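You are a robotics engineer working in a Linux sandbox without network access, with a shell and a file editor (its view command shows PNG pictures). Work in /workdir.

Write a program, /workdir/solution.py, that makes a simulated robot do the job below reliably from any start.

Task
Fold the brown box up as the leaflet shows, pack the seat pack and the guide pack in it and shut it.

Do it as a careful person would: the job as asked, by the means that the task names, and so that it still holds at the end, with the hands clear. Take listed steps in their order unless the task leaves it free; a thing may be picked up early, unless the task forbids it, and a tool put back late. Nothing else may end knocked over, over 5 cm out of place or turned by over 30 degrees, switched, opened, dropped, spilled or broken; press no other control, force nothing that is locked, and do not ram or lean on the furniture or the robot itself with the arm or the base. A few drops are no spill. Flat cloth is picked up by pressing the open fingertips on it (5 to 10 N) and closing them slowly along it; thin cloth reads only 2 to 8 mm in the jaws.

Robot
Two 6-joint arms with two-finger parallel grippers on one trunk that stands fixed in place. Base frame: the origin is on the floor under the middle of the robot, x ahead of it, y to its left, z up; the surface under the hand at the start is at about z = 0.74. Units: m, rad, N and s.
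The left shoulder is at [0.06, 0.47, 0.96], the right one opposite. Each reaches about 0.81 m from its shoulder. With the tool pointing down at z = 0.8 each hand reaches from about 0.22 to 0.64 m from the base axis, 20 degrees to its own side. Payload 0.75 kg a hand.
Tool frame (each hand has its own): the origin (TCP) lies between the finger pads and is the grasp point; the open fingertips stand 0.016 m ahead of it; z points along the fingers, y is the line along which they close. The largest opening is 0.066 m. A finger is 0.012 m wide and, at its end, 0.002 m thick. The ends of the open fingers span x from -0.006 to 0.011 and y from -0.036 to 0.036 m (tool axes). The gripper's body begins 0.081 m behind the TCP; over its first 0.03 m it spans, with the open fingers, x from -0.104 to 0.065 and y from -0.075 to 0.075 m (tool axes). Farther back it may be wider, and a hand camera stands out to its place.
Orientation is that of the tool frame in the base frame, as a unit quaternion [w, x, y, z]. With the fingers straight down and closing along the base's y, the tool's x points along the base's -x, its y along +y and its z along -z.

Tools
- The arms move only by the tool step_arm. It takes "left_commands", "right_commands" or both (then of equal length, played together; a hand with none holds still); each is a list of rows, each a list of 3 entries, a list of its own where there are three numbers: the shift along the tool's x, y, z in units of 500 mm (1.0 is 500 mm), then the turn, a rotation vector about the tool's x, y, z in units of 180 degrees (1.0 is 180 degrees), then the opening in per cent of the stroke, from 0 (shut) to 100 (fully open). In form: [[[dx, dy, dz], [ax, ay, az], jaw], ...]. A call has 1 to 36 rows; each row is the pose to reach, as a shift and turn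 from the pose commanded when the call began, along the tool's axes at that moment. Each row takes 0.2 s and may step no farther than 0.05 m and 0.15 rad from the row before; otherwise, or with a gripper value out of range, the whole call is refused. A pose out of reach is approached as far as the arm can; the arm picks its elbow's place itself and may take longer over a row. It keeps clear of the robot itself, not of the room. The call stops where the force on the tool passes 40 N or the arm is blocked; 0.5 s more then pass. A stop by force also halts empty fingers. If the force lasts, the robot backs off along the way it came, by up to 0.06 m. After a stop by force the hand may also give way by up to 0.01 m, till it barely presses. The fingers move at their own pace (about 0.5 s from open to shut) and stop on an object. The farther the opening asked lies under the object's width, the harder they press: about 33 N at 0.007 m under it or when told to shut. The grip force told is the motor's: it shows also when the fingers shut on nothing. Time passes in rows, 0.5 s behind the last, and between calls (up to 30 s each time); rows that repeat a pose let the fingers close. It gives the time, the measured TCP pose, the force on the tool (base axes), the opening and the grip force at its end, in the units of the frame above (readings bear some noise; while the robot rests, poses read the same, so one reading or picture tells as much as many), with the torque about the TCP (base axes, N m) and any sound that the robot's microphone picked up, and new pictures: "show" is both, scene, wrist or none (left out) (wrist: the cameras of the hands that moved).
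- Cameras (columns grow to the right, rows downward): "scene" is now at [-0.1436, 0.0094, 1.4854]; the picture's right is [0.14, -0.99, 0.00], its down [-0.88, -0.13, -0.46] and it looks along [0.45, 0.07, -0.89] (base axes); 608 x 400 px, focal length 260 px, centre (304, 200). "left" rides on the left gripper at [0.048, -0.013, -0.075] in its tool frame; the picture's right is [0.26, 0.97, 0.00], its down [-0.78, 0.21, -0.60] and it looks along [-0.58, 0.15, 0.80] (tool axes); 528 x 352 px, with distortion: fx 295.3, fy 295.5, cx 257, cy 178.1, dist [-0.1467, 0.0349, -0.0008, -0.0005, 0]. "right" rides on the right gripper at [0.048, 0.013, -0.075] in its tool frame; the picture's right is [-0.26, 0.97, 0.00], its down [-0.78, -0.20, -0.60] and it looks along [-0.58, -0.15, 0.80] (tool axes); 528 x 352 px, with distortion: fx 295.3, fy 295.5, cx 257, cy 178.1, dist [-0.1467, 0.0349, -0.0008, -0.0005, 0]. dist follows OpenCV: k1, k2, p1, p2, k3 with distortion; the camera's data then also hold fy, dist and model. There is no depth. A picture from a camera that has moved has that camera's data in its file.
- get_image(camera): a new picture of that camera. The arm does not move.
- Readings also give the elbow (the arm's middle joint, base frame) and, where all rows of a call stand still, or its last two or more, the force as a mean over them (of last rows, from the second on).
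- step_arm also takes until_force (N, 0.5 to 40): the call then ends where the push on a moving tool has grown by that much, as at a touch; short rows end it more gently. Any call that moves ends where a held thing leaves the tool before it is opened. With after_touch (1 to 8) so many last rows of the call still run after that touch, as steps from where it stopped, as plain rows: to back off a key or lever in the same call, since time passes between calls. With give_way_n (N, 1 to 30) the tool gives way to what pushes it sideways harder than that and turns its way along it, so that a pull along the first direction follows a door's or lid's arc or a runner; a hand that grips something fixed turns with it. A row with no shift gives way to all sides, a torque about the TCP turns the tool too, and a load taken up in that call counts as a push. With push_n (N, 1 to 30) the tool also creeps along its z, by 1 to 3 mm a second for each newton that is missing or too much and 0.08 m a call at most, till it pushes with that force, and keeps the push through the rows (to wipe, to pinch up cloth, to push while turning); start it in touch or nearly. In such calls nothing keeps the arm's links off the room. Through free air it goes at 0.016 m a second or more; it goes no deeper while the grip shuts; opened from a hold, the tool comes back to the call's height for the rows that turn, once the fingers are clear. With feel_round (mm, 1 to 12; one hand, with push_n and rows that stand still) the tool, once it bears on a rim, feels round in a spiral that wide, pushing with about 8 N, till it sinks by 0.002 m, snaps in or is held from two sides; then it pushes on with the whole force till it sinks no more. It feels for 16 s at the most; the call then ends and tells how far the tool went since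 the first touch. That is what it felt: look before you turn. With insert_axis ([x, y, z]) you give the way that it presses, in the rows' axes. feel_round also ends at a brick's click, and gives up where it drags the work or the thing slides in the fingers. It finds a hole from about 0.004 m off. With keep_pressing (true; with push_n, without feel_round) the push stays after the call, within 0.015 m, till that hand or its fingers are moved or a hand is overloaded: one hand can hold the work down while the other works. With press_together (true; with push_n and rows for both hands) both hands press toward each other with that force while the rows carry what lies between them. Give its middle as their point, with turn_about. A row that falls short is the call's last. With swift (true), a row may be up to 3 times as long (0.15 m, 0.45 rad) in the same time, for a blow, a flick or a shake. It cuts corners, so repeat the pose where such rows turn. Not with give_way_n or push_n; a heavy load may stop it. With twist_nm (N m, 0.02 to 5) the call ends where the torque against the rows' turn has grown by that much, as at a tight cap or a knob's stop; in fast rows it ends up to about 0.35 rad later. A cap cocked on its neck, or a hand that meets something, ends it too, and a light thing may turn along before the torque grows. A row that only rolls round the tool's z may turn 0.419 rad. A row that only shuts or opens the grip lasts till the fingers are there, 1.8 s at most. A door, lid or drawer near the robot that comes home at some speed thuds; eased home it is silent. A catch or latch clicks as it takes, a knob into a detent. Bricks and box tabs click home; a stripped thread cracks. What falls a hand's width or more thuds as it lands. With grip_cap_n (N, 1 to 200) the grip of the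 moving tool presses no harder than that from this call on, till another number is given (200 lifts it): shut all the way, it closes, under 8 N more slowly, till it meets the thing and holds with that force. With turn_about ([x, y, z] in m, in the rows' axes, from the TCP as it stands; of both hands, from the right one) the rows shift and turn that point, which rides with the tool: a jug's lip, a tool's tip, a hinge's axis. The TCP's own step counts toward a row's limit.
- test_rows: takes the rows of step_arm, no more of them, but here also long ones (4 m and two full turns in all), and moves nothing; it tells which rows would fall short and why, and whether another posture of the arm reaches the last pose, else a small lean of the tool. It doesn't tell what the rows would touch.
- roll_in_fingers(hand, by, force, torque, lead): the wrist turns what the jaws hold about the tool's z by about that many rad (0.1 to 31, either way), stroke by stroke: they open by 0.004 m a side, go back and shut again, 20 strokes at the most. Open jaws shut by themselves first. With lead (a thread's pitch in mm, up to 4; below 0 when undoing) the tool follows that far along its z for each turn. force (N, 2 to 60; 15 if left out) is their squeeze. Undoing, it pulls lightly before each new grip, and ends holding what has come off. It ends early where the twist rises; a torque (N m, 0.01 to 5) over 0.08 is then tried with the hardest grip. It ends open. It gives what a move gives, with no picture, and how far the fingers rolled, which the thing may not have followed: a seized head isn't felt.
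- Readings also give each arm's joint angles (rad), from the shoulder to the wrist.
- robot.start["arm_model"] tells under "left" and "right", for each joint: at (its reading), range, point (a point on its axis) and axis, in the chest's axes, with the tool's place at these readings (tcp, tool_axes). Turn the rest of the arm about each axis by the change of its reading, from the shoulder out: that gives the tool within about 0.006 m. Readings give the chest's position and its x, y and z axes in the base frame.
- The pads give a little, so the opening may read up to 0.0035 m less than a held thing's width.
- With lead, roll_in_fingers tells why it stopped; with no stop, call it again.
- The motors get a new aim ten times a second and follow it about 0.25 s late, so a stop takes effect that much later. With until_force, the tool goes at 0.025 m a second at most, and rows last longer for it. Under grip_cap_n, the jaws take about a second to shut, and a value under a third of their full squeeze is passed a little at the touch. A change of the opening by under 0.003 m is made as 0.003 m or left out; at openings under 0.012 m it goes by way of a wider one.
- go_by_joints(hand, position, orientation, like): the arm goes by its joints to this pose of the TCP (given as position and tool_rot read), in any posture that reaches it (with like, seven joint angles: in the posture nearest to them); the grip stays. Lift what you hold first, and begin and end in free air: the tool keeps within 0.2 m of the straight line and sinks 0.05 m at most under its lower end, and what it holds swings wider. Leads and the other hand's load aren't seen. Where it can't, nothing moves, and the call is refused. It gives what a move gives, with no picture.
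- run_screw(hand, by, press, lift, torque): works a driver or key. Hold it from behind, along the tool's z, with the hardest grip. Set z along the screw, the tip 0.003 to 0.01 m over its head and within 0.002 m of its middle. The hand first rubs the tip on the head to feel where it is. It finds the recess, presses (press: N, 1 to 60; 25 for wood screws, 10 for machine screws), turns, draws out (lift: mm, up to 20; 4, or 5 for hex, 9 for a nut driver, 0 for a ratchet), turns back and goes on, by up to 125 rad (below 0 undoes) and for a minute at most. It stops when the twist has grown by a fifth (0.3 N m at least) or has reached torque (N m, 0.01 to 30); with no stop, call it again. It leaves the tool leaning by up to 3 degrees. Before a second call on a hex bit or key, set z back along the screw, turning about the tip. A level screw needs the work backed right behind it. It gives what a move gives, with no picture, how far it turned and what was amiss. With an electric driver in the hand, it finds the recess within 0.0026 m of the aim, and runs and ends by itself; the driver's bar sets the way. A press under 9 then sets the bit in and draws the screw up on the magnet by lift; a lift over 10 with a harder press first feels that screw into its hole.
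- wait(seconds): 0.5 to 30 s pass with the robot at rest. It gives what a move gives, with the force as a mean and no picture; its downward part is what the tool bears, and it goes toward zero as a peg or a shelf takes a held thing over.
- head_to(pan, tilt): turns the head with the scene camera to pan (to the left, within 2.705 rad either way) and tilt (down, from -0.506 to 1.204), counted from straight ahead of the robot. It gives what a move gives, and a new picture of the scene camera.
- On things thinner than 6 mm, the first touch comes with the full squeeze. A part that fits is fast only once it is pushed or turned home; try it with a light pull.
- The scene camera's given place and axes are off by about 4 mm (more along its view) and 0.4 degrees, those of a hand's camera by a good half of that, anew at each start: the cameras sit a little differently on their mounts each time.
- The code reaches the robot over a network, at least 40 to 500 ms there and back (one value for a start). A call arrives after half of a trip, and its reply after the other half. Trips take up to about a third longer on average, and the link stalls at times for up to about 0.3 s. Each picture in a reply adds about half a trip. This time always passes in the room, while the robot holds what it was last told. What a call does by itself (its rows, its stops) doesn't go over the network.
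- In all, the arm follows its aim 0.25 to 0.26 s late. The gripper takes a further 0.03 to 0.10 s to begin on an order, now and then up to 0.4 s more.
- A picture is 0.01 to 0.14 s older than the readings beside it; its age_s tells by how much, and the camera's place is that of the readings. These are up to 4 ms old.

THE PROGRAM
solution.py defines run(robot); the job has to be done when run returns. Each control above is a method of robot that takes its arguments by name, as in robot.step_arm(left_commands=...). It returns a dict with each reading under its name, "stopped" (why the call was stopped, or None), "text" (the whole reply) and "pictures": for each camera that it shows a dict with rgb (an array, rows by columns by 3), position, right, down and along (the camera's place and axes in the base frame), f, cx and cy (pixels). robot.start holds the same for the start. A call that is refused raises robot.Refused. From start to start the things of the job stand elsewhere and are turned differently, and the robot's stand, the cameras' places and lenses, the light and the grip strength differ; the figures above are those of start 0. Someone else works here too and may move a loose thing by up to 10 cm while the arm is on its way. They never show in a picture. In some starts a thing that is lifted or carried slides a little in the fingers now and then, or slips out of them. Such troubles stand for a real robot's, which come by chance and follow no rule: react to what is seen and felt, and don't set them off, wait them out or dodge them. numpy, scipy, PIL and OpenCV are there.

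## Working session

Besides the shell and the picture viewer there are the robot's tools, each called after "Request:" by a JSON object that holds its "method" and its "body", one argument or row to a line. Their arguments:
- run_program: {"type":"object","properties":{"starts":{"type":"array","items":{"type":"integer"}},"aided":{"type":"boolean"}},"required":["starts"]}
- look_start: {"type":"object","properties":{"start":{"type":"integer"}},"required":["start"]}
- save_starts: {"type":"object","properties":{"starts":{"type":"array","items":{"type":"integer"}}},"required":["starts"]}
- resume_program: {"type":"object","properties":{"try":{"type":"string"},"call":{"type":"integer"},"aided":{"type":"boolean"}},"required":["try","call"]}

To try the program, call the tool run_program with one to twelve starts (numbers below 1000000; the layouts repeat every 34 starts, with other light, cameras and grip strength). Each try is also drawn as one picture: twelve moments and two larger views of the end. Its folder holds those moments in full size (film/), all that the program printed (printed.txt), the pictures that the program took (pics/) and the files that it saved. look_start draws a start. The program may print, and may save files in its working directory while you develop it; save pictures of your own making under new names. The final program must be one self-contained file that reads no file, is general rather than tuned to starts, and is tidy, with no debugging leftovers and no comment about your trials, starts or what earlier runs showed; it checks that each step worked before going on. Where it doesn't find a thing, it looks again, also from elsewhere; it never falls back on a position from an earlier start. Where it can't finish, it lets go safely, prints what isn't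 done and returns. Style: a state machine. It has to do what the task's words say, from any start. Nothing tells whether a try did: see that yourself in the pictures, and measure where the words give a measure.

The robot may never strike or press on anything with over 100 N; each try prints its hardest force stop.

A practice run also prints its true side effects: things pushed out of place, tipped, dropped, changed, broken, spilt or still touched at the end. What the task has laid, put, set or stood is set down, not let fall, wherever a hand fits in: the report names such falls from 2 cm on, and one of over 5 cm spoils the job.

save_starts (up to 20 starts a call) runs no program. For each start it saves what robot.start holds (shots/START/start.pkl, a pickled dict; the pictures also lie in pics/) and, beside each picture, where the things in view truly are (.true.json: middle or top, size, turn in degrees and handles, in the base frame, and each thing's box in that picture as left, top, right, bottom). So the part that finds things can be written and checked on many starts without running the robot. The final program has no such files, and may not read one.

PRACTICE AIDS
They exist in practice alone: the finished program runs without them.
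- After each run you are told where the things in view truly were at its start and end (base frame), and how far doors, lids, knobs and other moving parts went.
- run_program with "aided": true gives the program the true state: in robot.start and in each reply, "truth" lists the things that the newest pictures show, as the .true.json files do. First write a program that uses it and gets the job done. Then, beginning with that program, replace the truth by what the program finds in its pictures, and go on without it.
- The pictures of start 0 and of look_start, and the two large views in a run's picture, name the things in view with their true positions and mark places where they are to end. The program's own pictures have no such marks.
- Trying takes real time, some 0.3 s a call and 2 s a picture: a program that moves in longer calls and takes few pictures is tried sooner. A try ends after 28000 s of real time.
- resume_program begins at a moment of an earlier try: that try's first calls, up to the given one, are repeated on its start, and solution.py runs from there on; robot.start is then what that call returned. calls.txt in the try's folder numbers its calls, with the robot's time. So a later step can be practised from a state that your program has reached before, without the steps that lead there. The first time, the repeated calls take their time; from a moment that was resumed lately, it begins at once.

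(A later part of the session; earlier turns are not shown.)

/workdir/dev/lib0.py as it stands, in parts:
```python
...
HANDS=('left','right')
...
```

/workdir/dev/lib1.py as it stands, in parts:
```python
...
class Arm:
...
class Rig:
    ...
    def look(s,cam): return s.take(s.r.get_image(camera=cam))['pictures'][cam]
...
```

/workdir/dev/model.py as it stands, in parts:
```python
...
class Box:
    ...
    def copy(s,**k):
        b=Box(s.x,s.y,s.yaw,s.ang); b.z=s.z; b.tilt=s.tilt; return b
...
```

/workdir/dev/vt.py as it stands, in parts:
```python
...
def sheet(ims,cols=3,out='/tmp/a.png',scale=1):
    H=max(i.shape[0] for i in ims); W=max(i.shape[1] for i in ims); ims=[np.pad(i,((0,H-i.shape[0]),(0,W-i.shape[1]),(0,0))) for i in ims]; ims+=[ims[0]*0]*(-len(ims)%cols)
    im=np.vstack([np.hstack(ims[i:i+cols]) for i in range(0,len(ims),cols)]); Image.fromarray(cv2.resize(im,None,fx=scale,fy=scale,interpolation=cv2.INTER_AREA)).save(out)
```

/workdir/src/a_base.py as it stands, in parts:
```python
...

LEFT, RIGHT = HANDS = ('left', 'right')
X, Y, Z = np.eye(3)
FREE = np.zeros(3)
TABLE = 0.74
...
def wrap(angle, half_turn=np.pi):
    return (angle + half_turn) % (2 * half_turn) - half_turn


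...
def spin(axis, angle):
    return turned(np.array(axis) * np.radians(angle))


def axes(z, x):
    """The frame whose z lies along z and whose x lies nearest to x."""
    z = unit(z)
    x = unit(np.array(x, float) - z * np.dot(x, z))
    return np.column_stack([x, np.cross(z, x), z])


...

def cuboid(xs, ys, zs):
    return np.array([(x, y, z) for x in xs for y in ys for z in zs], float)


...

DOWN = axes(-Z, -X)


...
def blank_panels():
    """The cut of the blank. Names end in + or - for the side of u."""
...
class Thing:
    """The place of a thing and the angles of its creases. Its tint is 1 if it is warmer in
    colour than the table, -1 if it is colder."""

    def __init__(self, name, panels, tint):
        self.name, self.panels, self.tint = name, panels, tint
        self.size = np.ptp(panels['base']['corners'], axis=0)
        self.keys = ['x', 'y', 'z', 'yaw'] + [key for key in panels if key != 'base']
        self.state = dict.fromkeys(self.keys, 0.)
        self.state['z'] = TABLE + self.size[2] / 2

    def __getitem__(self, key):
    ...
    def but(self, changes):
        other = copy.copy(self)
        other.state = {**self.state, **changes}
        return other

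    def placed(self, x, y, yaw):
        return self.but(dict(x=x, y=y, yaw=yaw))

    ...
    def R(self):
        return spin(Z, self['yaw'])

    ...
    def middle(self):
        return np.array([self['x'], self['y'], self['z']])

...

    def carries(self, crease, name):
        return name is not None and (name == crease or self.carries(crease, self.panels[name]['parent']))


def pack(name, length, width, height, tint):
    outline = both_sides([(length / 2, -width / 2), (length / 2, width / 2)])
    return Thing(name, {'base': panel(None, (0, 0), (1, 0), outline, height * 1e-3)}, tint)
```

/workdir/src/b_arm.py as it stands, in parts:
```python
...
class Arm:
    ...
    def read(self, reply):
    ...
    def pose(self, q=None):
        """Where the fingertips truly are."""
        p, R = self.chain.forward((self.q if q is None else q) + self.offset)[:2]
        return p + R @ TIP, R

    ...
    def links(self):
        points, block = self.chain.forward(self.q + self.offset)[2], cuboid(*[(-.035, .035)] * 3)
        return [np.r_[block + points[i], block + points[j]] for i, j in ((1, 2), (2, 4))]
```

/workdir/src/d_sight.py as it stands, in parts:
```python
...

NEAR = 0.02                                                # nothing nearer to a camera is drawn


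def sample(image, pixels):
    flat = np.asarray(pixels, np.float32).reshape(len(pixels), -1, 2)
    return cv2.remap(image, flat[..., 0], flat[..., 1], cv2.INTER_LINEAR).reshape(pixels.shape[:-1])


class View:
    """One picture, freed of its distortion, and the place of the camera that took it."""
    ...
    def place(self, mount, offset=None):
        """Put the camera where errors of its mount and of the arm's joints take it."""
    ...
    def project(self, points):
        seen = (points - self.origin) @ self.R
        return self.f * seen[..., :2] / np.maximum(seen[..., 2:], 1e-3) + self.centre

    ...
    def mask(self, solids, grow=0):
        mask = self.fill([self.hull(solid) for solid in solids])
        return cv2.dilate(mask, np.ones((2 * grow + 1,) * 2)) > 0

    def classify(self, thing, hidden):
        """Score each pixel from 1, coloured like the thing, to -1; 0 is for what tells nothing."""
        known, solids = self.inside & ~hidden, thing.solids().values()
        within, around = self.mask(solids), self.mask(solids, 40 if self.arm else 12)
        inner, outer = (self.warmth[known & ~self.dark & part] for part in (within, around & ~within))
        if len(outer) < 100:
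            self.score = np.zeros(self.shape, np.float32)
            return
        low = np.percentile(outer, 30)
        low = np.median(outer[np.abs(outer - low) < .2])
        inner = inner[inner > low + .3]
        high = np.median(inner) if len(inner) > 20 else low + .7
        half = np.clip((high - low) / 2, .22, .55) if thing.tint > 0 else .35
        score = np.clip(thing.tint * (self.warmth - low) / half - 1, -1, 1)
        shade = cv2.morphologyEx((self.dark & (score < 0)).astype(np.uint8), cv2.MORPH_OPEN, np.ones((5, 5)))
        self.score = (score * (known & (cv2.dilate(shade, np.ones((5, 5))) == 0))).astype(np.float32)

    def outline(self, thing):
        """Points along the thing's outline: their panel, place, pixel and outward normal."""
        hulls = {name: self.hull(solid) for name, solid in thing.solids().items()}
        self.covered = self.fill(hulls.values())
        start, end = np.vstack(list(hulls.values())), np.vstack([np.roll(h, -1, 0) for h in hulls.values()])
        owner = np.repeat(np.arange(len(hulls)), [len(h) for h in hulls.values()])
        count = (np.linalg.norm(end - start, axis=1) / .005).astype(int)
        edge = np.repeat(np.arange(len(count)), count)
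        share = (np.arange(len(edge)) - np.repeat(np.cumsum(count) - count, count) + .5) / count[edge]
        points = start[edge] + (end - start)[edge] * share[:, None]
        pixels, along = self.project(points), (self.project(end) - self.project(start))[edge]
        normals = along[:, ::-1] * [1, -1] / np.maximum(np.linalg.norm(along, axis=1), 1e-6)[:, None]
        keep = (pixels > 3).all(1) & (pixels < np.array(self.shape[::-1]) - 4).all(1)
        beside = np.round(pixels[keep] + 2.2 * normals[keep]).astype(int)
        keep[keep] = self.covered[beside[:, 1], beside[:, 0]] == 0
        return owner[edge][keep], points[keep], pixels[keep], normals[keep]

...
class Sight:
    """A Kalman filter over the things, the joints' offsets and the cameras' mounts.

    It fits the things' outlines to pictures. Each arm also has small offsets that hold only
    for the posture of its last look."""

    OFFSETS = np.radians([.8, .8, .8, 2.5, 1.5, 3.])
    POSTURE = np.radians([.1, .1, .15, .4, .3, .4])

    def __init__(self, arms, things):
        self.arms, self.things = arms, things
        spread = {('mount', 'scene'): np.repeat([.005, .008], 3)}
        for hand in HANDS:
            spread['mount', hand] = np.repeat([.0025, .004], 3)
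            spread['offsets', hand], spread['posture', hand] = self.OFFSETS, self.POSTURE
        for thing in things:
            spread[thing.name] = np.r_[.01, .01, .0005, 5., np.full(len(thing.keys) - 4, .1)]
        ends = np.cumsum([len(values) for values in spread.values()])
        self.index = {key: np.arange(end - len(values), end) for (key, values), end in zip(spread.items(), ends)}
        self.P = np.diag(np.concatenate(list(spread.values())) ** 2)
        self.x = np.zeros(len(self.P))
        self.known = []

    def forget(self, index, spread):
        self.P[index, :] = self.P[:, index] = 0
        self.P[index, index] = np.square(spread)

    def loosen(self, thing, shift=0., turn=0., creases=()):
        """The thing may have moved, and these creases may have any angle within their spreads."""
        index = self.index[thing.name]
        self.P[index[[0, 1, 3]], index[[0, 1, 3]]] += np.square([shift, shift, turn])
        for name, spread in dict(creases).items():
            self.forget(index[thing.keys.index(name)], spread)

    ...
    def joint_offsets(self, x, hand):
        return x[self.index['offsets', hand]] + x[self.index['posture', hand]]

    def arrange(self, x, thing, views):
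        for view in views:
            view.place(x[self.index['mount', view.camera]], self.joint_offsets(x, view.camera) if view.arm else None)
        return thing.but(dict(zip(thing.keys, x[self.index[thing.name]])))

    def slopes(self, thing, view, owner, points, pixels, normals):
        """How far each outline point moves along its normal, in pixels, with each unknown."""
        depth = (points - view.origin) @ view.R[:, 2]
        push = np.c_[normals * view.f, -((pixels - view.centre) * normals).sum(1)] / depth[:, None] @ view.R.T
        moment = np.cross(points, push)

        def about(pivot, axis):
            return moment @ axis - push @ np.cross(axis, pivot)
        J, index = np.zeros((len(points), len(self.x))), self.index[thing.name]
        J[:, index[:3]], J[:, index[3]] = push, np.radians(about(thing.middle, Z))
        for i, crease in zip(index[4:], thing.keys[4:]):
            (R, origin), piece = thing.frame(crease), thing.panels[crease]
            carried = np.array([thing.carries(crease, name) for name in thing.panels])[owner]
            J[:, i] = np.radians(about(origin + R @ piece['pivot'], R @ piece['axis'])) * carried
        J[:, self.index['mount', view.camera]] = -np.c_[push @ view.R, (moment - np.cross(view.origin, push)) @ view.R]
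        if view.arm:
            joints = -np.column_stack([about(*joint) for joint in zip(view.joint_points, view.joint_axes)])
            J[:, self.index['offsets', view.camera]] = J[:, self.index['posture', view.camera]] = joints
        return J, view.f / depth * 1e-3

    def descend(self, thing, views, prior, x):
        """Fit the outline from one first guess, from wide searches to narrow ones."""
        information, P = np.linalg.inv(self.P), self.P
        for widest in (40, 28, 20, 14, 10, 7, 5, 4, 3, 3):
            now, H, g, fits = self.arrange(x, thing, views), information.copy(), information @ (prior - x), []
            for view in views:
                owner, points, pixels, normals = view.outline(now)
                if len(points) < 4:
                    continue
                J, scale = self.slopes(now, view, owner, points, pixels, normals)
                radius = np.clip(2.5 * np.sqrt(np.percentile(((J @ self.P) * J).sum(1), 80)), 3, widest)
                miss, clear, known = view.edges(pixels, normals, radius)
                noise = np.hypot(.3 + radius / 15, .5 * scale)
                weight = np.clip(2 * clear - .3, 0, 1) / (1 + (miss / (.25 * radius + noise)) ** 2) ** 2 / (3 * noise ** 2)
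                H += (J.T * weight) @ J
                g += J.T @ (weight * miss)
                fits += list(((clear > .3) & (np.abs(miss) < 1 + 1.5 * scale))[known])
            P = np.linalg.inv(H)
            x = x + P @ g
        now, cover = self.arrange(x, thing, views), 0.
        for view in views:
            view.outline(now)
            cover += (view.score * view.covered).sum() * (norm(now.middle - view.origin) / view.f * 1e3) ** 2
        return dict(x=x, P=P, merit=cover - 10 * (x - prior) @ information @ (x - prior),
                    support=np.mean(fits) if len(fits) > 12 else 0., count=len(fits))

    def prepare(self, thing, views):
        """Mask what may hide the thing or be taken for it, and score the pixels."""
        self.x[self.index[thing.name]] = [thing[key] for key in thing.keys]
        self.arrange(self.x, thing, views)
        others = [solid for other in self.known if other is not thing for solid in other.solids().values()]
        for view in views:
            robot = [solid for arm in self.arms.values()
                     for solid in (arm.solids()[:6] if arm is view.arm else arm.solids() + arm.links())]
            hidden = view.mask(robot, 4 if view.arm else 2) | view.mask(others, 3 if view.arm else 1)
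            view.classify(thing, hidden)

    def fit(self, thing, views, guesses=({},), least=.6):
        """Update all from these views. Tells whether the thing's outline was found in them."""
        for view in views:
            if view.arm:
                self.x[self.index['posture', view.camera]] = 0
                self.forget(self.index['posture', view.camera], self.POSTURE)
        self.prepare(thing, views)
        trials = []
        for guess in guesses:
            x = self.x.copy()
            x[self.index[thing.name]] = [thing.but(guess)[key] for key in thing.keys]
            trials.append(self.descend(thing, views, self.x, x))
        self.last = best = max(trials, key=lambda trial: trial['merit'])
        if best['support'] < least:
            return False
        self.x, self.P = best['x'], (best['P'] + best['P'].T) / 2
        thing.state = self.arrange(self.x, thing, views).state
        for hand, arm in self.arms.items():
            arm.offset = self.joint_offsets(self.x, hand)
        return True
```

```bash
cd /workdir; grep gripped runs/033*/out.txt | cut -c1-60; python3 - <<'E'
import pickle,re
s=set()
for r in ('028','035','046','052','033'):
    import glob
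    f=open(glob.glob('/workdir/runs/%s*/log.pkl'%r)[0],'rb')
    try:
        while True:
            n,k,rep,t=pickle.load(f)
            if rep.get('stopped'): s.add(r+' '+re.sub(r'\d+','N',rep['stopped']))
            if n=='go_by_joints': g=rep['text']
    except EOFError: pass
print(s); print(g[:600])
E
python3 - <<'E'
import re
p='/workdir/src/a_base.py'; s=open(p).read()
s=s.replace("""LEFT, RIGHT = HANDS = ('left', 'right')
""","""LEFT, RIGHT = HANDS = ('left', 'right')
SCENE = 'scene'
""")
s=s.replace('''    """The place of a thing and the angles of its creases. Its tint is 1 if it is warmer in
    colour than the table, -1 if it is colder."""''','''    """The place of a thing and the angles of its creases. Its tint weighs a pixel's warmth and
    greenness so that the thing stands out from the table."""''')
s=s.replace("""        self.state = dict.fromkeys(self.keys, 0.)
        self.state['z'] = TABLE + self.size[2] / 2
""","""        self.state = {**dict.fromkeys(self.keys, 0.), 'x': .4, 'z': TABLE + self.size[2] / 2}
""")
s=s.replace('''def cuboid(''','''def leaning(azimuth, tilt):
    """Fingers down but for a tilt toward the azimuth, closing across it; the camera looks that way."""
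    return spin(Z, azimuth) @ spin(Y, -tilt) @ axes(-Z, -X)


def cuboid(''')
s=s.replace("DOWN = axes(-Z, -X)\n","DOWN = leaning(0, 0)\n")
s=s.replace('''    def carries(self''','''    def carried(self, pose, other):
        """Where a pose goes if it keeps its place on this thing as that moves to the other's place."""
        turn = other.R @ self.R.T
        return other.middle + turn @ (pose[0] - self.middle), turn @ pose[1]

    def carries(self''')
open(p,'w').write(s)

p='/workdir/src/d_sight.py'; s=open(p).read()
s=s.replace('''NEAR = 0.02                                                # nothing nearer to a camera is drawn
''','''NEAR = 0.02                                                # nothing nearer to a camera is drawn
CELL = 0.004                                               # of the plan view of the table
PLAN = np.stack(np.broadcast_arrays(np.arange(0, .95, CELL)[:, None], np.arange(-.9, .7, CELL), TABLE), -1)
WORKSPACE = cuboid((.28, .6), (-.6, .33), [TABLE])
''')
a=s.index("    def classify"); b=s.index("    def outline")
s=s[:a]+'''    def classify(self, thing, hidden, anywhere):
        """Score each pixel from 1, coloured like the thing, to -1; 0 is for what tells nothing."""
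        known, solids = self.inside & ~hidden, thing.solids().values()
        tone = thing.tint[0] * self.warmth + thing.tint[1] * self.green
        if anywhere:
            inner = outer = tone[known & ~self.dark & self.mask([WORKSPACE])]
        else:
            within, around = self.mask(solids), self.mask(solids, 40 if self.arm else 12)
            inner, outer = (tone[known & ~self.dark & part] for part in (within, around & ~within))
        if len(outer) < 100:
            self.score = np.zeros(self.shape, np.float32)
            return
        low = np.percentile(outer, 30 if len(thing.panels) > 1 else 55)
        low = np.median(outer[np.abs(outer - low) < .2])
        inner = inner[inner > low + .3]
        high = np.median(inner) if len(inner) > 20 else low + .7
        score = np.clip((tone - low) / np.clip((high - low) / 2, .22, .55) - 1, -1, 1)
        shade = cv2.morphologyEx((self.dark & (score < 0)).astype(np.uint8), cv2.MORPH_OPEN, np.ones((5, 5)))
        self.score = (score * (known & (cv2.dilate(shade, np.ones((5, 5))) == 0))).astype(np.float32)

    def match(self, thing, plan):
        """Where the thing, turned as it is, best matches a plan view of the scores, and how well."""
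        shadows = [(self.origin + (solid - self.origin) * ((TABLE - self.origin[2]) / (solid[:, 2:] - self.origin[2]))
                    - thing.middle)[:, 1::-1] / CELL for solid in thing.solids().values()]
        first = np.floor(np.vstack(shadows).min(0)) - 6
        shape = np.zeros((np.vstack(shadows).max(0) - first + 7).astype(int)[::-1], np.uint8)
        for shadow in shadows:
            cv2.fillConvexPoly(shape, cv2.convexHull(np.round((shadow - first) * 4).astype(np.int32)), 1, shift=2)
        template = 2 * shape.astype(np.float32) - cv2.dilate(shape, np.ones((9, 9)))
        _, merit, _, best = cv2.minMaxLoc(cv2.matchTemplate(plan, template, cv2.TM_CCORR))
        x, y = PLAN[0, 0, :2] + (best - first)[::-1] * CELL
        return merit, thing.placed(x, y, thing['yaw']).state

'''+s[b:]
s=s.replace('''    It fits the things' outlines to pictures. Each arm also has small offsets that hold only
    for the posture of its last look."""
''','''    It fits the things' outlines to pictures. Each camera also has small errors that hold only
    for the posture of its last look."""
''')
s=s.replace('''    POSTURE = np.radians([.1, .1, .15, .4, .3, .4])
''','''    POSTURE = {SCENE: np.repeat([.0007, .0007], 3), **dict.fromkeys(HANDS, np.radians([.1, .1, .15, .4, .3, .4]))}
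''')
s=s.replace("""        spread = {('mount', 'scene'): np.repeat([.005, .008], 3)}
""","""        spread = {('mount', SCENE): np.repeat([.005, .008], 3), ('posture', SCENE): self.POSTURE[SCENE]}
""").replace("self.OFFSETS, self.POSTURE\n","self.OFFSETS, self.POSTURE[hand]\n")
s=s.replace("""            view.place(x[self.index['mount', view.camera]], self.joint_offsets(x, view.camera) if view.arm else None)
""","""            mount = x[self.index['mount', view.camera]]
            if view.arm:
                view.place(mount, self.joint_offsets(x, view.camera))
            else:
                view.place(mount + x[self.index['posture', SCENE]])
""")
s=s.replace("""            J[:, self.index['offsets', view.camera]] = J[:, self.index['posture', view.camera]] = joints
""","""            J[:, self.index['offsets', view.camera]] = J[:, self.index['posture', view.camera]] = joints
        else:
            J[:, self.index['posture', SCENE]] = J[:, self.index['mount', SCENE]]
""")
s=s.replace("""        return dict(x=x, P=P, merit=cover - 10 * (x - prior) @ information @ (x - prior),
""","""        surprise = (x - prior) @ information @ (x - prior)
        return dict(x=x, P=P, merit=cover - 10 * surprise, surprise=surprise,
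""")
s=s.replace("def prepare(self, thing, views):","def prepare(self, thing, views, anywhere=False):")
s=s.replace("""        others = [solid for other in self.known if other is not thing for solid in other.solids().values()]
""","""        others = [solid for other in self.known if other is not thing for solid in other.solids().values()
                  if solid[:, 2].max() > TABLE + .01]
""")
s=s.replace("view.classify(thing, hidden)\n","""view.classify(thing, hidden, anywhere)

    def search(self, thing, view, guesses):
        \"\"\"These guesses, each moved to where it matches the view best; the best come first.\"\"\"
        self.prepare(thing, [view], True)
        ahead = (PLAN - view.origin) @ view.R[:, 2] > NEAR
        plan = sample(view.score, view.project(PLAN)) * ahead
        matches = [view.match(thing.but(guess), plan) for guess in guesses]
        return [state for _, state in sorted(matches, key=lambda match: -match[0])]

    def clearance(self, view, thing):
        \"\"\"How far each cell of the plan view lies from anything but the bare table and this thing.\"\"\"
        self.prepare(thing, [view], True)
        robot = [solid for arm in self.arms.values() for solid in arm.solids() + arm.links()]
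        seen = view.inside & ~view.mask(thing.solids().values(), 3) & ~view.mask(robot, 8)
        other = seen & (view.green < np.median(view.green[seen & view.mask([WORKSPACE])]) - .07)
        blocked = cv2.blur(sample(other.astype(np.float32), view.project(PLAN)), (7, 7)) > .6
        return cv2.distanceTransform((~blocked).astype(np.uint8), cv2.DIST_L2, 5) * CELL
""")
s=s.replace("""            if view.arm:
                self.x[self.index['posture', view.camera]] = 0
                self.forget(self.index['posture', view.camera], self.POSTURE)
        self.prepare(thing, views)
        trials = []
        for guess in guesses:
            x = self.x.copy()
            x[self.index[thing.name]] = [thing.but(guess)[key] for key in thing.keys]
            trials.append(self.descend(thing, views, self.x, x))
""","""            self.x[self.index['posture', view.camera]] = 0
            self.forget(self.index['posture', view.camera], self.POSTURE[view.camera])
        self.prepare(thing, views)
        trials = []
        for guess in guesses:
            x = self.x.copy()
            x[self.index[thing.name]] = [thing.but(guess)[key] for key in thing.keys]
            trials.append(self.descend(thing, views, self.x, x))
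""")
open(p,'w').write(s)
E
cat > /tmp/t6.py <<'E'
exec(open('/workdir/dev/vt.py').read())
def truth(s):
    j=json.load(open('/workdir/shots/%d/pics/000_scene.true.json'%s)); return j if isinstance(j,list) else [v for v in j.values() if isinstance(v,list)][0]
ims=[]
for s in range(24):
    st=pickle.load(open('/workdir/shots/%d/start.pkl'%s,'rb')); v=View('scene',st['pictures']['scene']); T={t['name']:t for t in truth(s)}
    arms={h:Arm(st,h) for h in HANDS}; box=Thing('brown box',blank_panels(),(1,0)); P=[pack('seat pack',78,42,24,(-1,-2)),pack('guide pack',60,46,20,(1,3.8))]; S=Sight(arms,[box]+P); t0=time.time()
    print(s,end=' ')
    for th in [box]+P:
        G=S.search(th,v,[{'yaw':y} for y in (range(-180,180,8) if th is box else range(-90,90,15))]); th.state=G[0]; S.loosen(th,.01,6); ok=S.fit(th,[v]); S.known.append(th)
        t=T[th.name]; print(th.name[:4],int(ok),'%.2f'%S.last['support'],S.last['count'],((th.middle[:2]-t['centre'][:2])*1e3).round(),'%.0f'%wrap(th['yaw']-t['yaw']+180,180 if th is box else 90),end=' | ')
    print('%.1fs'%(time.time()-t0))
    if s in (0,1,4,12,20,17): ims.append(np.dstack([np.clip(S.clearance(v,box)*1000,0,255).astype(np.uint8)[::-1,::-1]]*3))
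sheet(ims,3)
E
python3 /tmp/t6.py
```

```text
88 gripped fear+ 1  r[89.3 99.6 23.8] F[-1 0 -7] w1.9 g29 |5
96 gripped fear- -1  r[-84.3 100.2 26.8] F[1 0 -5] w1.9 g29 
104 gripped bear+ 1  r[89.6 -98.9 25.5] F[-1 0 -6] w1.9 g29 
112 gripped bear- -1  r[-85.9 -100. 27.8] F[3 2 -19] w1.9 g2
set()
time_s: 3.2
left_position: [0.3587, 0.2516, 0.992]
left_tool_rot: [-0.003, -0.029, 0.999, -0.019]
left_contact_force: [-9.7, 6.8, -1.8]
left_moment: [0.26, 0.23, -0.09]
left_width: 0.0659
left_gripper_force: 0.1
left_joint angles: [0.613, 0.047, 0.0, 1.744, 0.037, 1.333, 0.661]
left_elbow: [0.12, 0.4279, 1.257]
right_position: [0.3652, -0.2517, 0.9832]
right_tool_rot: [-0.007, -0.032, 0.999, -0.018]
right_contact_force: [12.9, 10.5, 2.8]
right_moment: [-0.14, 0.34, -0.1]
right_width: 0.0659
right_gripper_force: 0.0
right_joint angles: [0.632, 0.101, 0.0, 1.703, -0.021, 1.37, 0.572]
right_elbow
0 brow 1 0.80 254 [9. 3.] 0 | seat 1 1.00 54 [7. 2.] -1 | guid 1 0.73 49 [2. 2.] -0 | 0.2s
1 brow 1 0.91 257 [3. 2.] 0 | seat 1 1.00 54 [2. 1.] 0 | guid 1 0.67 48 [-1.  1.] -2 | 0.2s
2 brow 1 0.97 219 [-9. -3.] -0 | seat 1 1.00 54 [-7. -1.] -0 | guid 0 0.58 48 [-9.  3.] -76 | 0.2s
3 brow 1 0.99 244 [-3.  4.] -0 | seat 1 1.00 54 [-2.  3.] -0 | guid 1 0.88 48 [-6.  2.] -2 | 0.2s
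4 brow 1 0.99 256 [8. 8.] 0 | seat 1 1.00 54 [5. 8.] -0 | guid 1 0.65 49 [3. 9.] -1 | 0.2s
5 brow 1 0.98 251 [1. 4.] -1 | seat 1 1.00 54 [5. 5.] -1 | guid 0 0.52 50 [-1.  8.] 77 | 0.3s
6 brow 1 0.98 204 [-0.  1.] 0 | seat 1 1.00 54 [3. 1.] -1 | guid 1 0.94 48 [1. 0.] -1 | 0.2s
7 brow 1 1.00 204 [ 7. 12.] -0 | seat 1 1.00 54 [ 5. 10.] 0 | guid 1 0.94 49 [ 3. 10.] -0 | 0.2s
8 brow 1 1.00 252 [ 6. 11.] -0 | seat 1 1.00 54 [ 7. 11.] 0 | guid 0 0.52 48 [ 3. 13.] 87 | 0.2s
9 brow 1 0.97 224 [ 2. -5.] 0 | seat 1 1.00 54 [ 0. -6.] -0 | guid 1 0.83 48 [-2. -7.] 0 | 0.2s
10 brow 1 0.97 224 [ 1. 11.] 0 | seat 1 1.00 54 [ 4. 11.] -0 | guid 0 0.00 1 [-137.  -10.] 83 | 0.2s
11 brow 1 0.99 253 [9. 1.] 0 | seat 1 1.00 54 [7. 1.] 1 | guid 1 0.94 50 [7. 3.] 1 | 0.2s
12 brow 1 0.97 211 [-3.  1.] 0 | seat 1 1.00 29 [-1.  1.] 5 | guid 0 0.56 39 [4. 1.] 89 | 0.2s
13 brow 1 0.99 255 [-1.  7.] 0 | seat 1 1.00 43 [1. 7.] -0 | guid 1 0.92 49 [-1.  7.] 2 | 0.2s
14 brow 1 1.00 253 [-3.  7.] -0 | seat 1 1.00 54 [-2.  5.] -1 | guid 1 0.84 50 [ 201. -431.] 67 | 0.4s
15 brow 1 0.97 233 [-1. -2.] -0 | seat 1 1.00 54 [ 0. -2.] -1 | guid 1 0.60 50 [-3. -2.] -76 | 0.2s
16 brow 1 0.98 222 [ 2. -0.] -0 | seat 1 1.00 54 [4. 1.] -0 | guid 1 0.71 49 [-1.  4.] -85 | 0.2s
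17 brow 1 0.99 253 [ 1. -4.] 0 | seat 1 1.00 54 [-1. -5.] -0 | guid 0 0.38 50 [-5. -2.] -90 | 0.2s
18 brow 1 0.98 191 [2. 7.] 0 | seat 1 1.00 54 [4. 7.] -1 | guid 1 0.92 50 [2. 6.] -1 | 0.2s
19 brow 1 0.79 254 [ 2. -3.] -0 | seat 1 1.00 54 [ 1. -3.] 0 | guid 1 0.90 48 [-1. -4.] -0 | 0.2s
20 brow 1 0.74 258 [-0.  2.] 0 | seat 1 1.00 54 [1. 3.] 1 | guid 1 0.65 48 [-3.  2.] -2 | 0.2s
21 brow 1 0.99 220 [-0. -3.] -0 | seat 1 1.00 54 [-0. -5.] 1 | guid 1 0.92 49 [-2. -6.] -3 | 0.2s
22 brow 1 0.98 211 [1. 6.] -0 | seat 1 1.00 54 [0. 6.] 2 | guid 1 0.88 49 [-2.  5.] -1 | 0.2s
23 brow 1 0.98 238 [1. 1.] -0 | seat 1 1.00 54 [2. 0.] 1 | guid 1 0.90 49 [-0.  0.] -1 | 0.3s
```

```bash
cd /workdir; cat > /tmp/t7.py <<'E'
exec(open('/workdir/dev/vt.py').read())
def truth(s):
    j=json.load(open('/workdir/shots/%d/pics/000_scene.true.json'%s)); return j if isinstance(j,list) else [v for v in j.values() if isinstance(v,list)][0]
ims=[]
for s in (10,14,17,2,8,4):
    st=pickle.load(open('/workdir/shots/%d/start.pkl'%s,'rb')); v=View('scene',st['pictures']['scene']); T={t['name']:t for t in truth(s)}
    c=v.project(np.array(T['guide pack']['centre'])).astype(int); sl=np.s_[c[1]-22:c[1]+22,c[0]-22:c[0]+22]
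    g=lambda a:np.dstack([np.clip(100+130*(a[sl]-np.median(a[sl])),0,255).astype(np.uint8)]*3)
    ims.append(np.vstack([np.asarray(st['pictures']['scene']['rgb'])[sl],g(v.warmth),g(v.warmth+1.5*v.green),g(v.warmth+3.8*v.green)]))
Image.fromarray(cv2.resize(np.hstack(ims),None,fx=4,fy=4,interpolation=cv2.INTER_NEAREST)).save('/tmp/a.png')
E
python3 /tmp/t7.py
```

```text
(no output)
```

View /tmp/a.png

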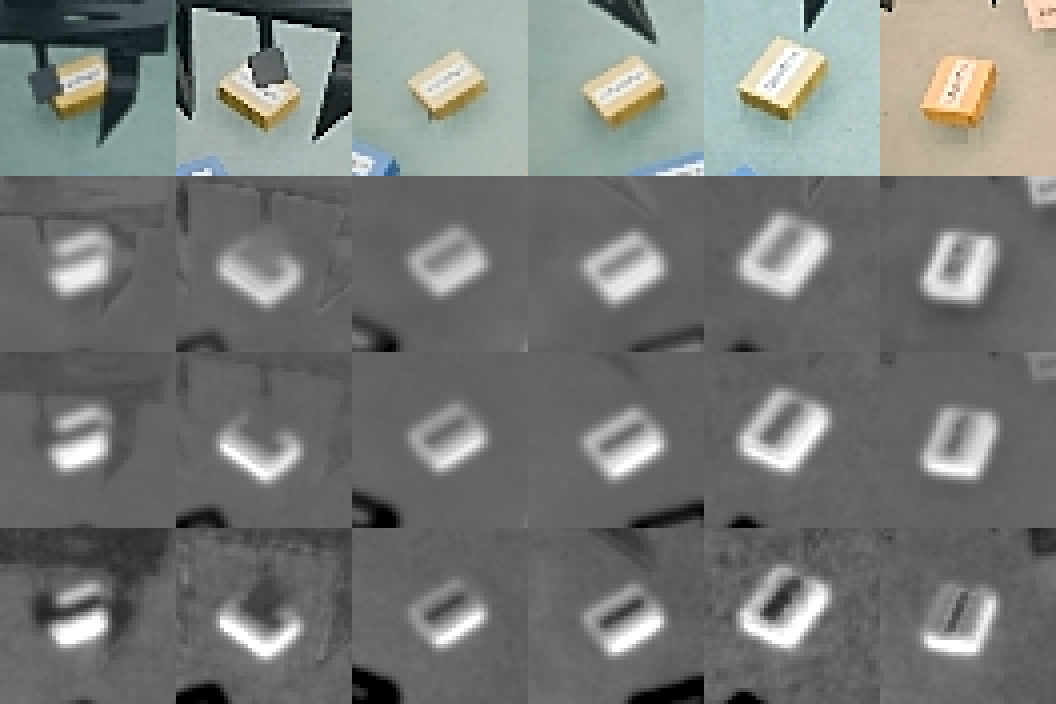

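```bash
cd /workdir; python3 - <<'E'
p='/workdir/src/d_sight.py'; s=open(p).read()
s=s.replace("""                  if solid[:, 2].max() > TABLE + .01]
""","""                  if solid[:, 2].max() > thing['z'] or (solid.min(0) > thing.middle).any()
                  or (solid.max(0) < thing.middle)[:2].any() or anywhere]
""")
open(p,'w').write(s)
E
for t in 1 1.5 2; do sed -i "s/(1,[0-9.]*))\]; S=/(1,$t))]; S=/" /tmp/t6.py; python3 /tmp/t6.py | awk -F'|' '{printf "%s;", substr($3,7)}'; echo; done
```

```text
1 0.92 50 [3. 2.] 0 ;1 0.96 48 [-0.  1.] -2 ;1 0.65 48 [-7.  0.] -72 ;1 0.92 50 [-5.  2.] -1 ;1 0.96 49 [ 6. 10.] -0 ;0 0.52 48 [7. 8.] 77 ;1 1.00 50 [1. 0.] -1 ;1 0.96 50 [ 4. 11.] -1 ;0 0.48 50 [ 3. 13.] 87 ;1 1.00 48 [-1. -6.] 0 ;1 0.60 48 [ 220. -283.] 22 ;1 0.92 48 [6. 2.] -0 ;1 0.77 35 [ 3. -3.] -84 ;1 0.94 50 [-0.  6.] 2 ;1 0.92 50 [ 199. -430.] 69 ;0 0.59 49 [0. 2.] -84 ;1 0.98 48 [ 3. -0.] -1 ;1 0.96 50 [-3. -5.] 1 ;1 0.96 48 [2. 7.] -2 ;1 0.96 50 [ 0. -3.] 0 ;1 0.94 48 [-2.  1.] -2 ;1 1.00 50 [-1. -6.] -3 ;1 0.96 50 [-0.  5.] 0 ;1 0.94 48 [0. 0.] -2 ;
1 0.92 48 [ 250. -386.] 10 ;1 0.92 48 [-0.  1.] -2 ;1 0.67 48 [-7. -0.] -73 ;1 0.92 48 [-5.  2.] -1 ;1 0.96 49 [ 6. 10.] -0 ;0 0.50 48 [3. 8.] 77 ;1 0.98 48 [1. 0.] -1 ;1 0.96 49 [ 4. 11.] -1 ;0 0.51 49 [ 3. 13.] 87 ;1 0.98 49 [-2. -6.] 0 ;1 0.62 48 [ 221. -284.] 22 ;1 0.94 48 [6. 2.] 0 ;1 0.82 33 [ 3. -2.] -83 ;1 0.94 50 [-0.  6.] 2 ;1 0.92 48 [ 200. -430.] 69 ;0 0.56 48 [0. 2.] -84 ;1 0.68 50 [3. 1.] -71 ;1 0.94 50 [-3. -5.] 1 ;1 0.92 50 [2. 7.] -2 ;1 0.94 48 [-0. -3.] 0 ;1 0.92 50 [-2.  1.] -2 ;1 0.96 50 [-1. -6.] -3 ;1 0.94 48 [-0.  5.] 0 ;1 0.94 50 [0. 0.] -2 ;
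1 0.90 49 [3. 2.] 0 ;1 0.92 50 [-0.  1.] -2 ;1 0.67 48 [-7. -0.] -73 ;1 0.92 48 [-5.  2.] -1 ;1 0.96 48 [ 5. 10.] -1 ;0 0.50 50 [3. 8.] 77 ;1 0.96 48 [1. 0.] -1 ;1 0.94 50 [ 3. 10.] -1 ;0 0.50 50 [ 3. 13.] 87 ;1 0.92 49 [-2. -6.] -0 ;0 0.58 50 [ 227. -286.] 8 ;1 0.94 48 [7. 2.] 1 ;1 0.81 31 [ 3. -2.] -81 ;1 0.92 48 [-0.  6.] 2 ;1 0.86 50 [ 200. -431.] 69 ;0 0.58 48 [0. 2.] -84 ;1 0.71 48 [2. 1.] -72 ;1 0.92 48 [-3. -5.] 1 ;1 0.92 48 [2. 7.] -2 ;1 0.94 50 [-0. -3.] 0 ;1 0.86 50 [-2.  1.] -2 ;1 0.96 48 [-1. -6.] -3 ;1 0.92 49 [-1.  5.] -0 ;1 0.94 49 [0. 0.] -2 ;
```

```bash
cd /workdir; python3 - <<'E'
p='/workdir/src/d_sight.py'; s=open(p).read()
s=s.replace("""        if anywhere:
            inner = outer = tone[known & ~self.dark & self.mask([WORKSPACE])]
        else:
""","""        self.known = known
        if anywhere:
            inner = outer = tone[known & ~self.dark & self.mask([WORKSPACE])]
        else:
""")
s=s.replace('''    def match(self, thing, plan):
        """Where the thing, turned as it is, best matches a plan view of the scores, and how well."""
''','''    def plans(self):
        """Plan views of the table with the scores for the thing, and with those for bare table."""
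        greens = self.green[self.known & self.mask([WORKSPACE])]
        level = np.percentile(greens, 70) if len(greens) else 0
        bare = (np.clip(1 + (self.green - level) / .08, -1, 1) * self.known).astype(np.float32)
        ahead = (PLAN - self.origin) @ self.R[:, 2] > NEAR
        return [sample(image, self.project(PLAN)) * ahead for image in (self.score, bare)]

    def match(self, thing, plans):
        """Where the thing, turned as it is, best matches the plan views, and how well."""
''')
s=s.replace("""        template = 2 * shape.astype(np.float32) - cv2.dilate(shape, np.ones((9, 9)))
        _, merit, _, best = cv2.minMaxLoc(cv2.matchTemplate(plan, template, cv2.TM_CCORR))
""","""        shape = shape.astype(np.float32)
        ring = (cv2.dilate(shape, np.ones((9, 9))) - shape) / 2
        merits = [cv2.matchTemplate(plan, template, cv2.TM_CCORR) for plan, template in zip(plans, (shape - ring, ring))]
        _, merit, _, best = cv2.minMaxLoc(sum(merits))
""")
s=s.replace("""        ahead = (PLAN - view.origin) @ view.R[:, 2] > NEAR
        plan = sample(view.score, view.project(PLAN)) * ahead
        matches = [view.match(thing.but(guess), plan) for guess in guesses]
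""","""        plans = view.plans()
        matches = [view.match(thing.but(guess), plans) for guess in guesses]
""")
a=s.index("        robot = [solid for arm in self.arms.values() for solid in arm.solids() + arm.links()]"); b=s.index("        return cv2.distanceTransform")
s=s[:a]+"""        view.known &= ~view.mask(thing.solids().values(), 3)
        blocked = cv2.blur(view.plans()[1], (9, 9)) < -.1
"""+s[b:]
s=s.replace("merit=cover - 10 * surprise, surprise=surprise,","merit=cover + 15 * (2 * sum(fits) - len(fits)) - 10 * surprise, surprise=surprise,")
open(p,'w').write(s)
E
sed -i "s/(1,[0-9.]*))\]; S=/(1,1))]; S=/; s/range(-90,90,15))\]); th.state=G\[0\]; S.loosen(th,.01,6); ok=S.fit(th,\[v\])/range(-90,90,22))]); th.state=G[0]; S.loosen(th,.02,60); ok=S.fit(th,[v],G[:3] if th is box else [{'yaw':y} for y in range(-90,90,30)])/" /tmp/t6.py; python3 /tmp/t6.py
```

```text
0 brow 1 0.80 253 [9. 3.] 0 | seat 1 1.00 54 [7. 2.] -0 | guid 1 0.94 50 [3. 1.] -0 | 0.6s
1 brow 1 0.91 257 [4. 2.] 0 | seat 1 1.00 54 [4. 1.] 0 | guid 1 0.96 50 [1. 0.] -1 | 0.6s
2 brow 0 0.52 216 [ -5. -10.] 1 | seat 1 1.00 54 [-8. -4.] -1 | guid 1 0.96 50 [-13.  -6.] 1 | 0.8s
3 brow 1 0.99 243 [-3.  3.] -0 | seat 1 1.00 54 [-2.  3.] 0 | guid 1 0.92 50 [-5.  2.] -1 | 0.6s
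4 brow 1 0.99 257 [8. 9.] 0 | seat 1 1.00 54 [5. 8.] 0 | guid 1 0.96 50 [ 6. 10.] -0 | 0.6s
5 brow 1 0.98 251 [0. 4.] -1 | seat 1 1.00 54 [4. 5.] -1 | guid 1 0.96 50 [4. 4.] -1 | 0.4s
6 brow 1 0.98 204 [-1.  1.] 0 | seat 1 1.00 54 [2. 1.] -1 | guid 1 1.00 50 [ 1. -0.] -2 | 0.4s
7 brow 1 1.00 204 [ 6. 12.] -0 | seat 1 1.00 54 [ 4. 10.] 0 | guid 1 0.96 50 [ 4. 11.] -0 | 0.4s
8 brow 1 1.00 252 [ 5. 11.] -0 | seat 1 1.00 54 [ 7. 11.] 1 | guid 1 0.96 45 [ 5. 10.] -1 | 0.4s
9 brow 1 0.97 224 [ 1. -5.] 0 | seat 1 1.00 54 [-0. -6.] 0 | guid 1 1.00 50 [-2. -7.] 1 | 0.5s
10 brow 1 0.97 224 [ 1. 11.] 0 | seat 1 1.00 54 [ 4. 10.] -0 | guid 0 0.00 5 [-173.  -30.] -85 | 0.5s
11 brow 1 0.99 253 [9. 1.] 0 | seat 1 1.00 54 [7. 0.] 1 | guid 1 0.94 48 [6. 2.] 1 | 0.5s
12 brow 1 0.97 211 [-2.  1.] 0 | seat 1 1.00 27 [1. 1.] 2 | guid 1 1.00 29 [ 2. -1.] -2 | 0.4s
13 brow 1 0.99 255 [-1.  8.] 0 | seat 1 1.00 43 [1. 7.] -0 | guid 1 0.94 50 [-0.  6.] 2 | 0.8s
14 brow 1 1.00 253 [-2.  7.] -0 | seat 1 1.00 54 [-1.  4.] -1 | guid 0 0.00 0 [-147.   16.] -17 | 0.5s
15 brow 1 0.98 233 [-2. -2.] -0 | seat 1 1.00 54 [-1. -2.] -1 | guid 1 0.96 49 [-1. -1.] -0 | 0.7s
16 brow 1 0.98 222 [1. 0.] -0 | seat 1 1.00 54 [4. 1.] -0 | guid 1 0.96 50 [ 2. -1.] 1 | 0.5s
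17 brow 1 1.00 253 [ 1. -3.] 0 | seat 1 1.00 54 [-1. -5.] 0 | guid 1 0.96 50 [-3. -5.] 1 | 0.7s
18 brow 0 0.43 202 [0. 6.] 2 | seat 1 1.00 46 [3. 4.] 0 | guid 1 0.96 50 [-1.  4.] -1 | 0.5s
19 brow 1 0.79 254 [ 2. -3.] -0 | seat 1 1.00 54 [ 1. -3.] 0 | guid 1 0.94 50 [ 0. -3.] -0 | 0.4s
20 brow 1 0.74 258 [-0.  2.] 0 | seat 1 1.00 54 [1. 4.] 1 | guid 1 0.94 50 [-2.  1.] -0 | 0.4s
21 brow 1 0.99 220 [ 0. -3.] -0 | seat 1 1.00 54 [ 0. -5.] 1 | guid 1 1.00 50 [-1. -6.] -1 | 0.5s
22 brow 0 0.54 211 [10.  4.] -3 | seat 1 1.00 54 [4. 4.] 1 | guid 1 0.96 50 [2. 3.] 1 | 0.4s
23 brow 1 0.98 238 [2. 0.] -1 | seat 1 1.00 54 [ 3. -1.] 1 | guid 1 0.94 50 [ 2. -1.] -2 | 0.4s
```

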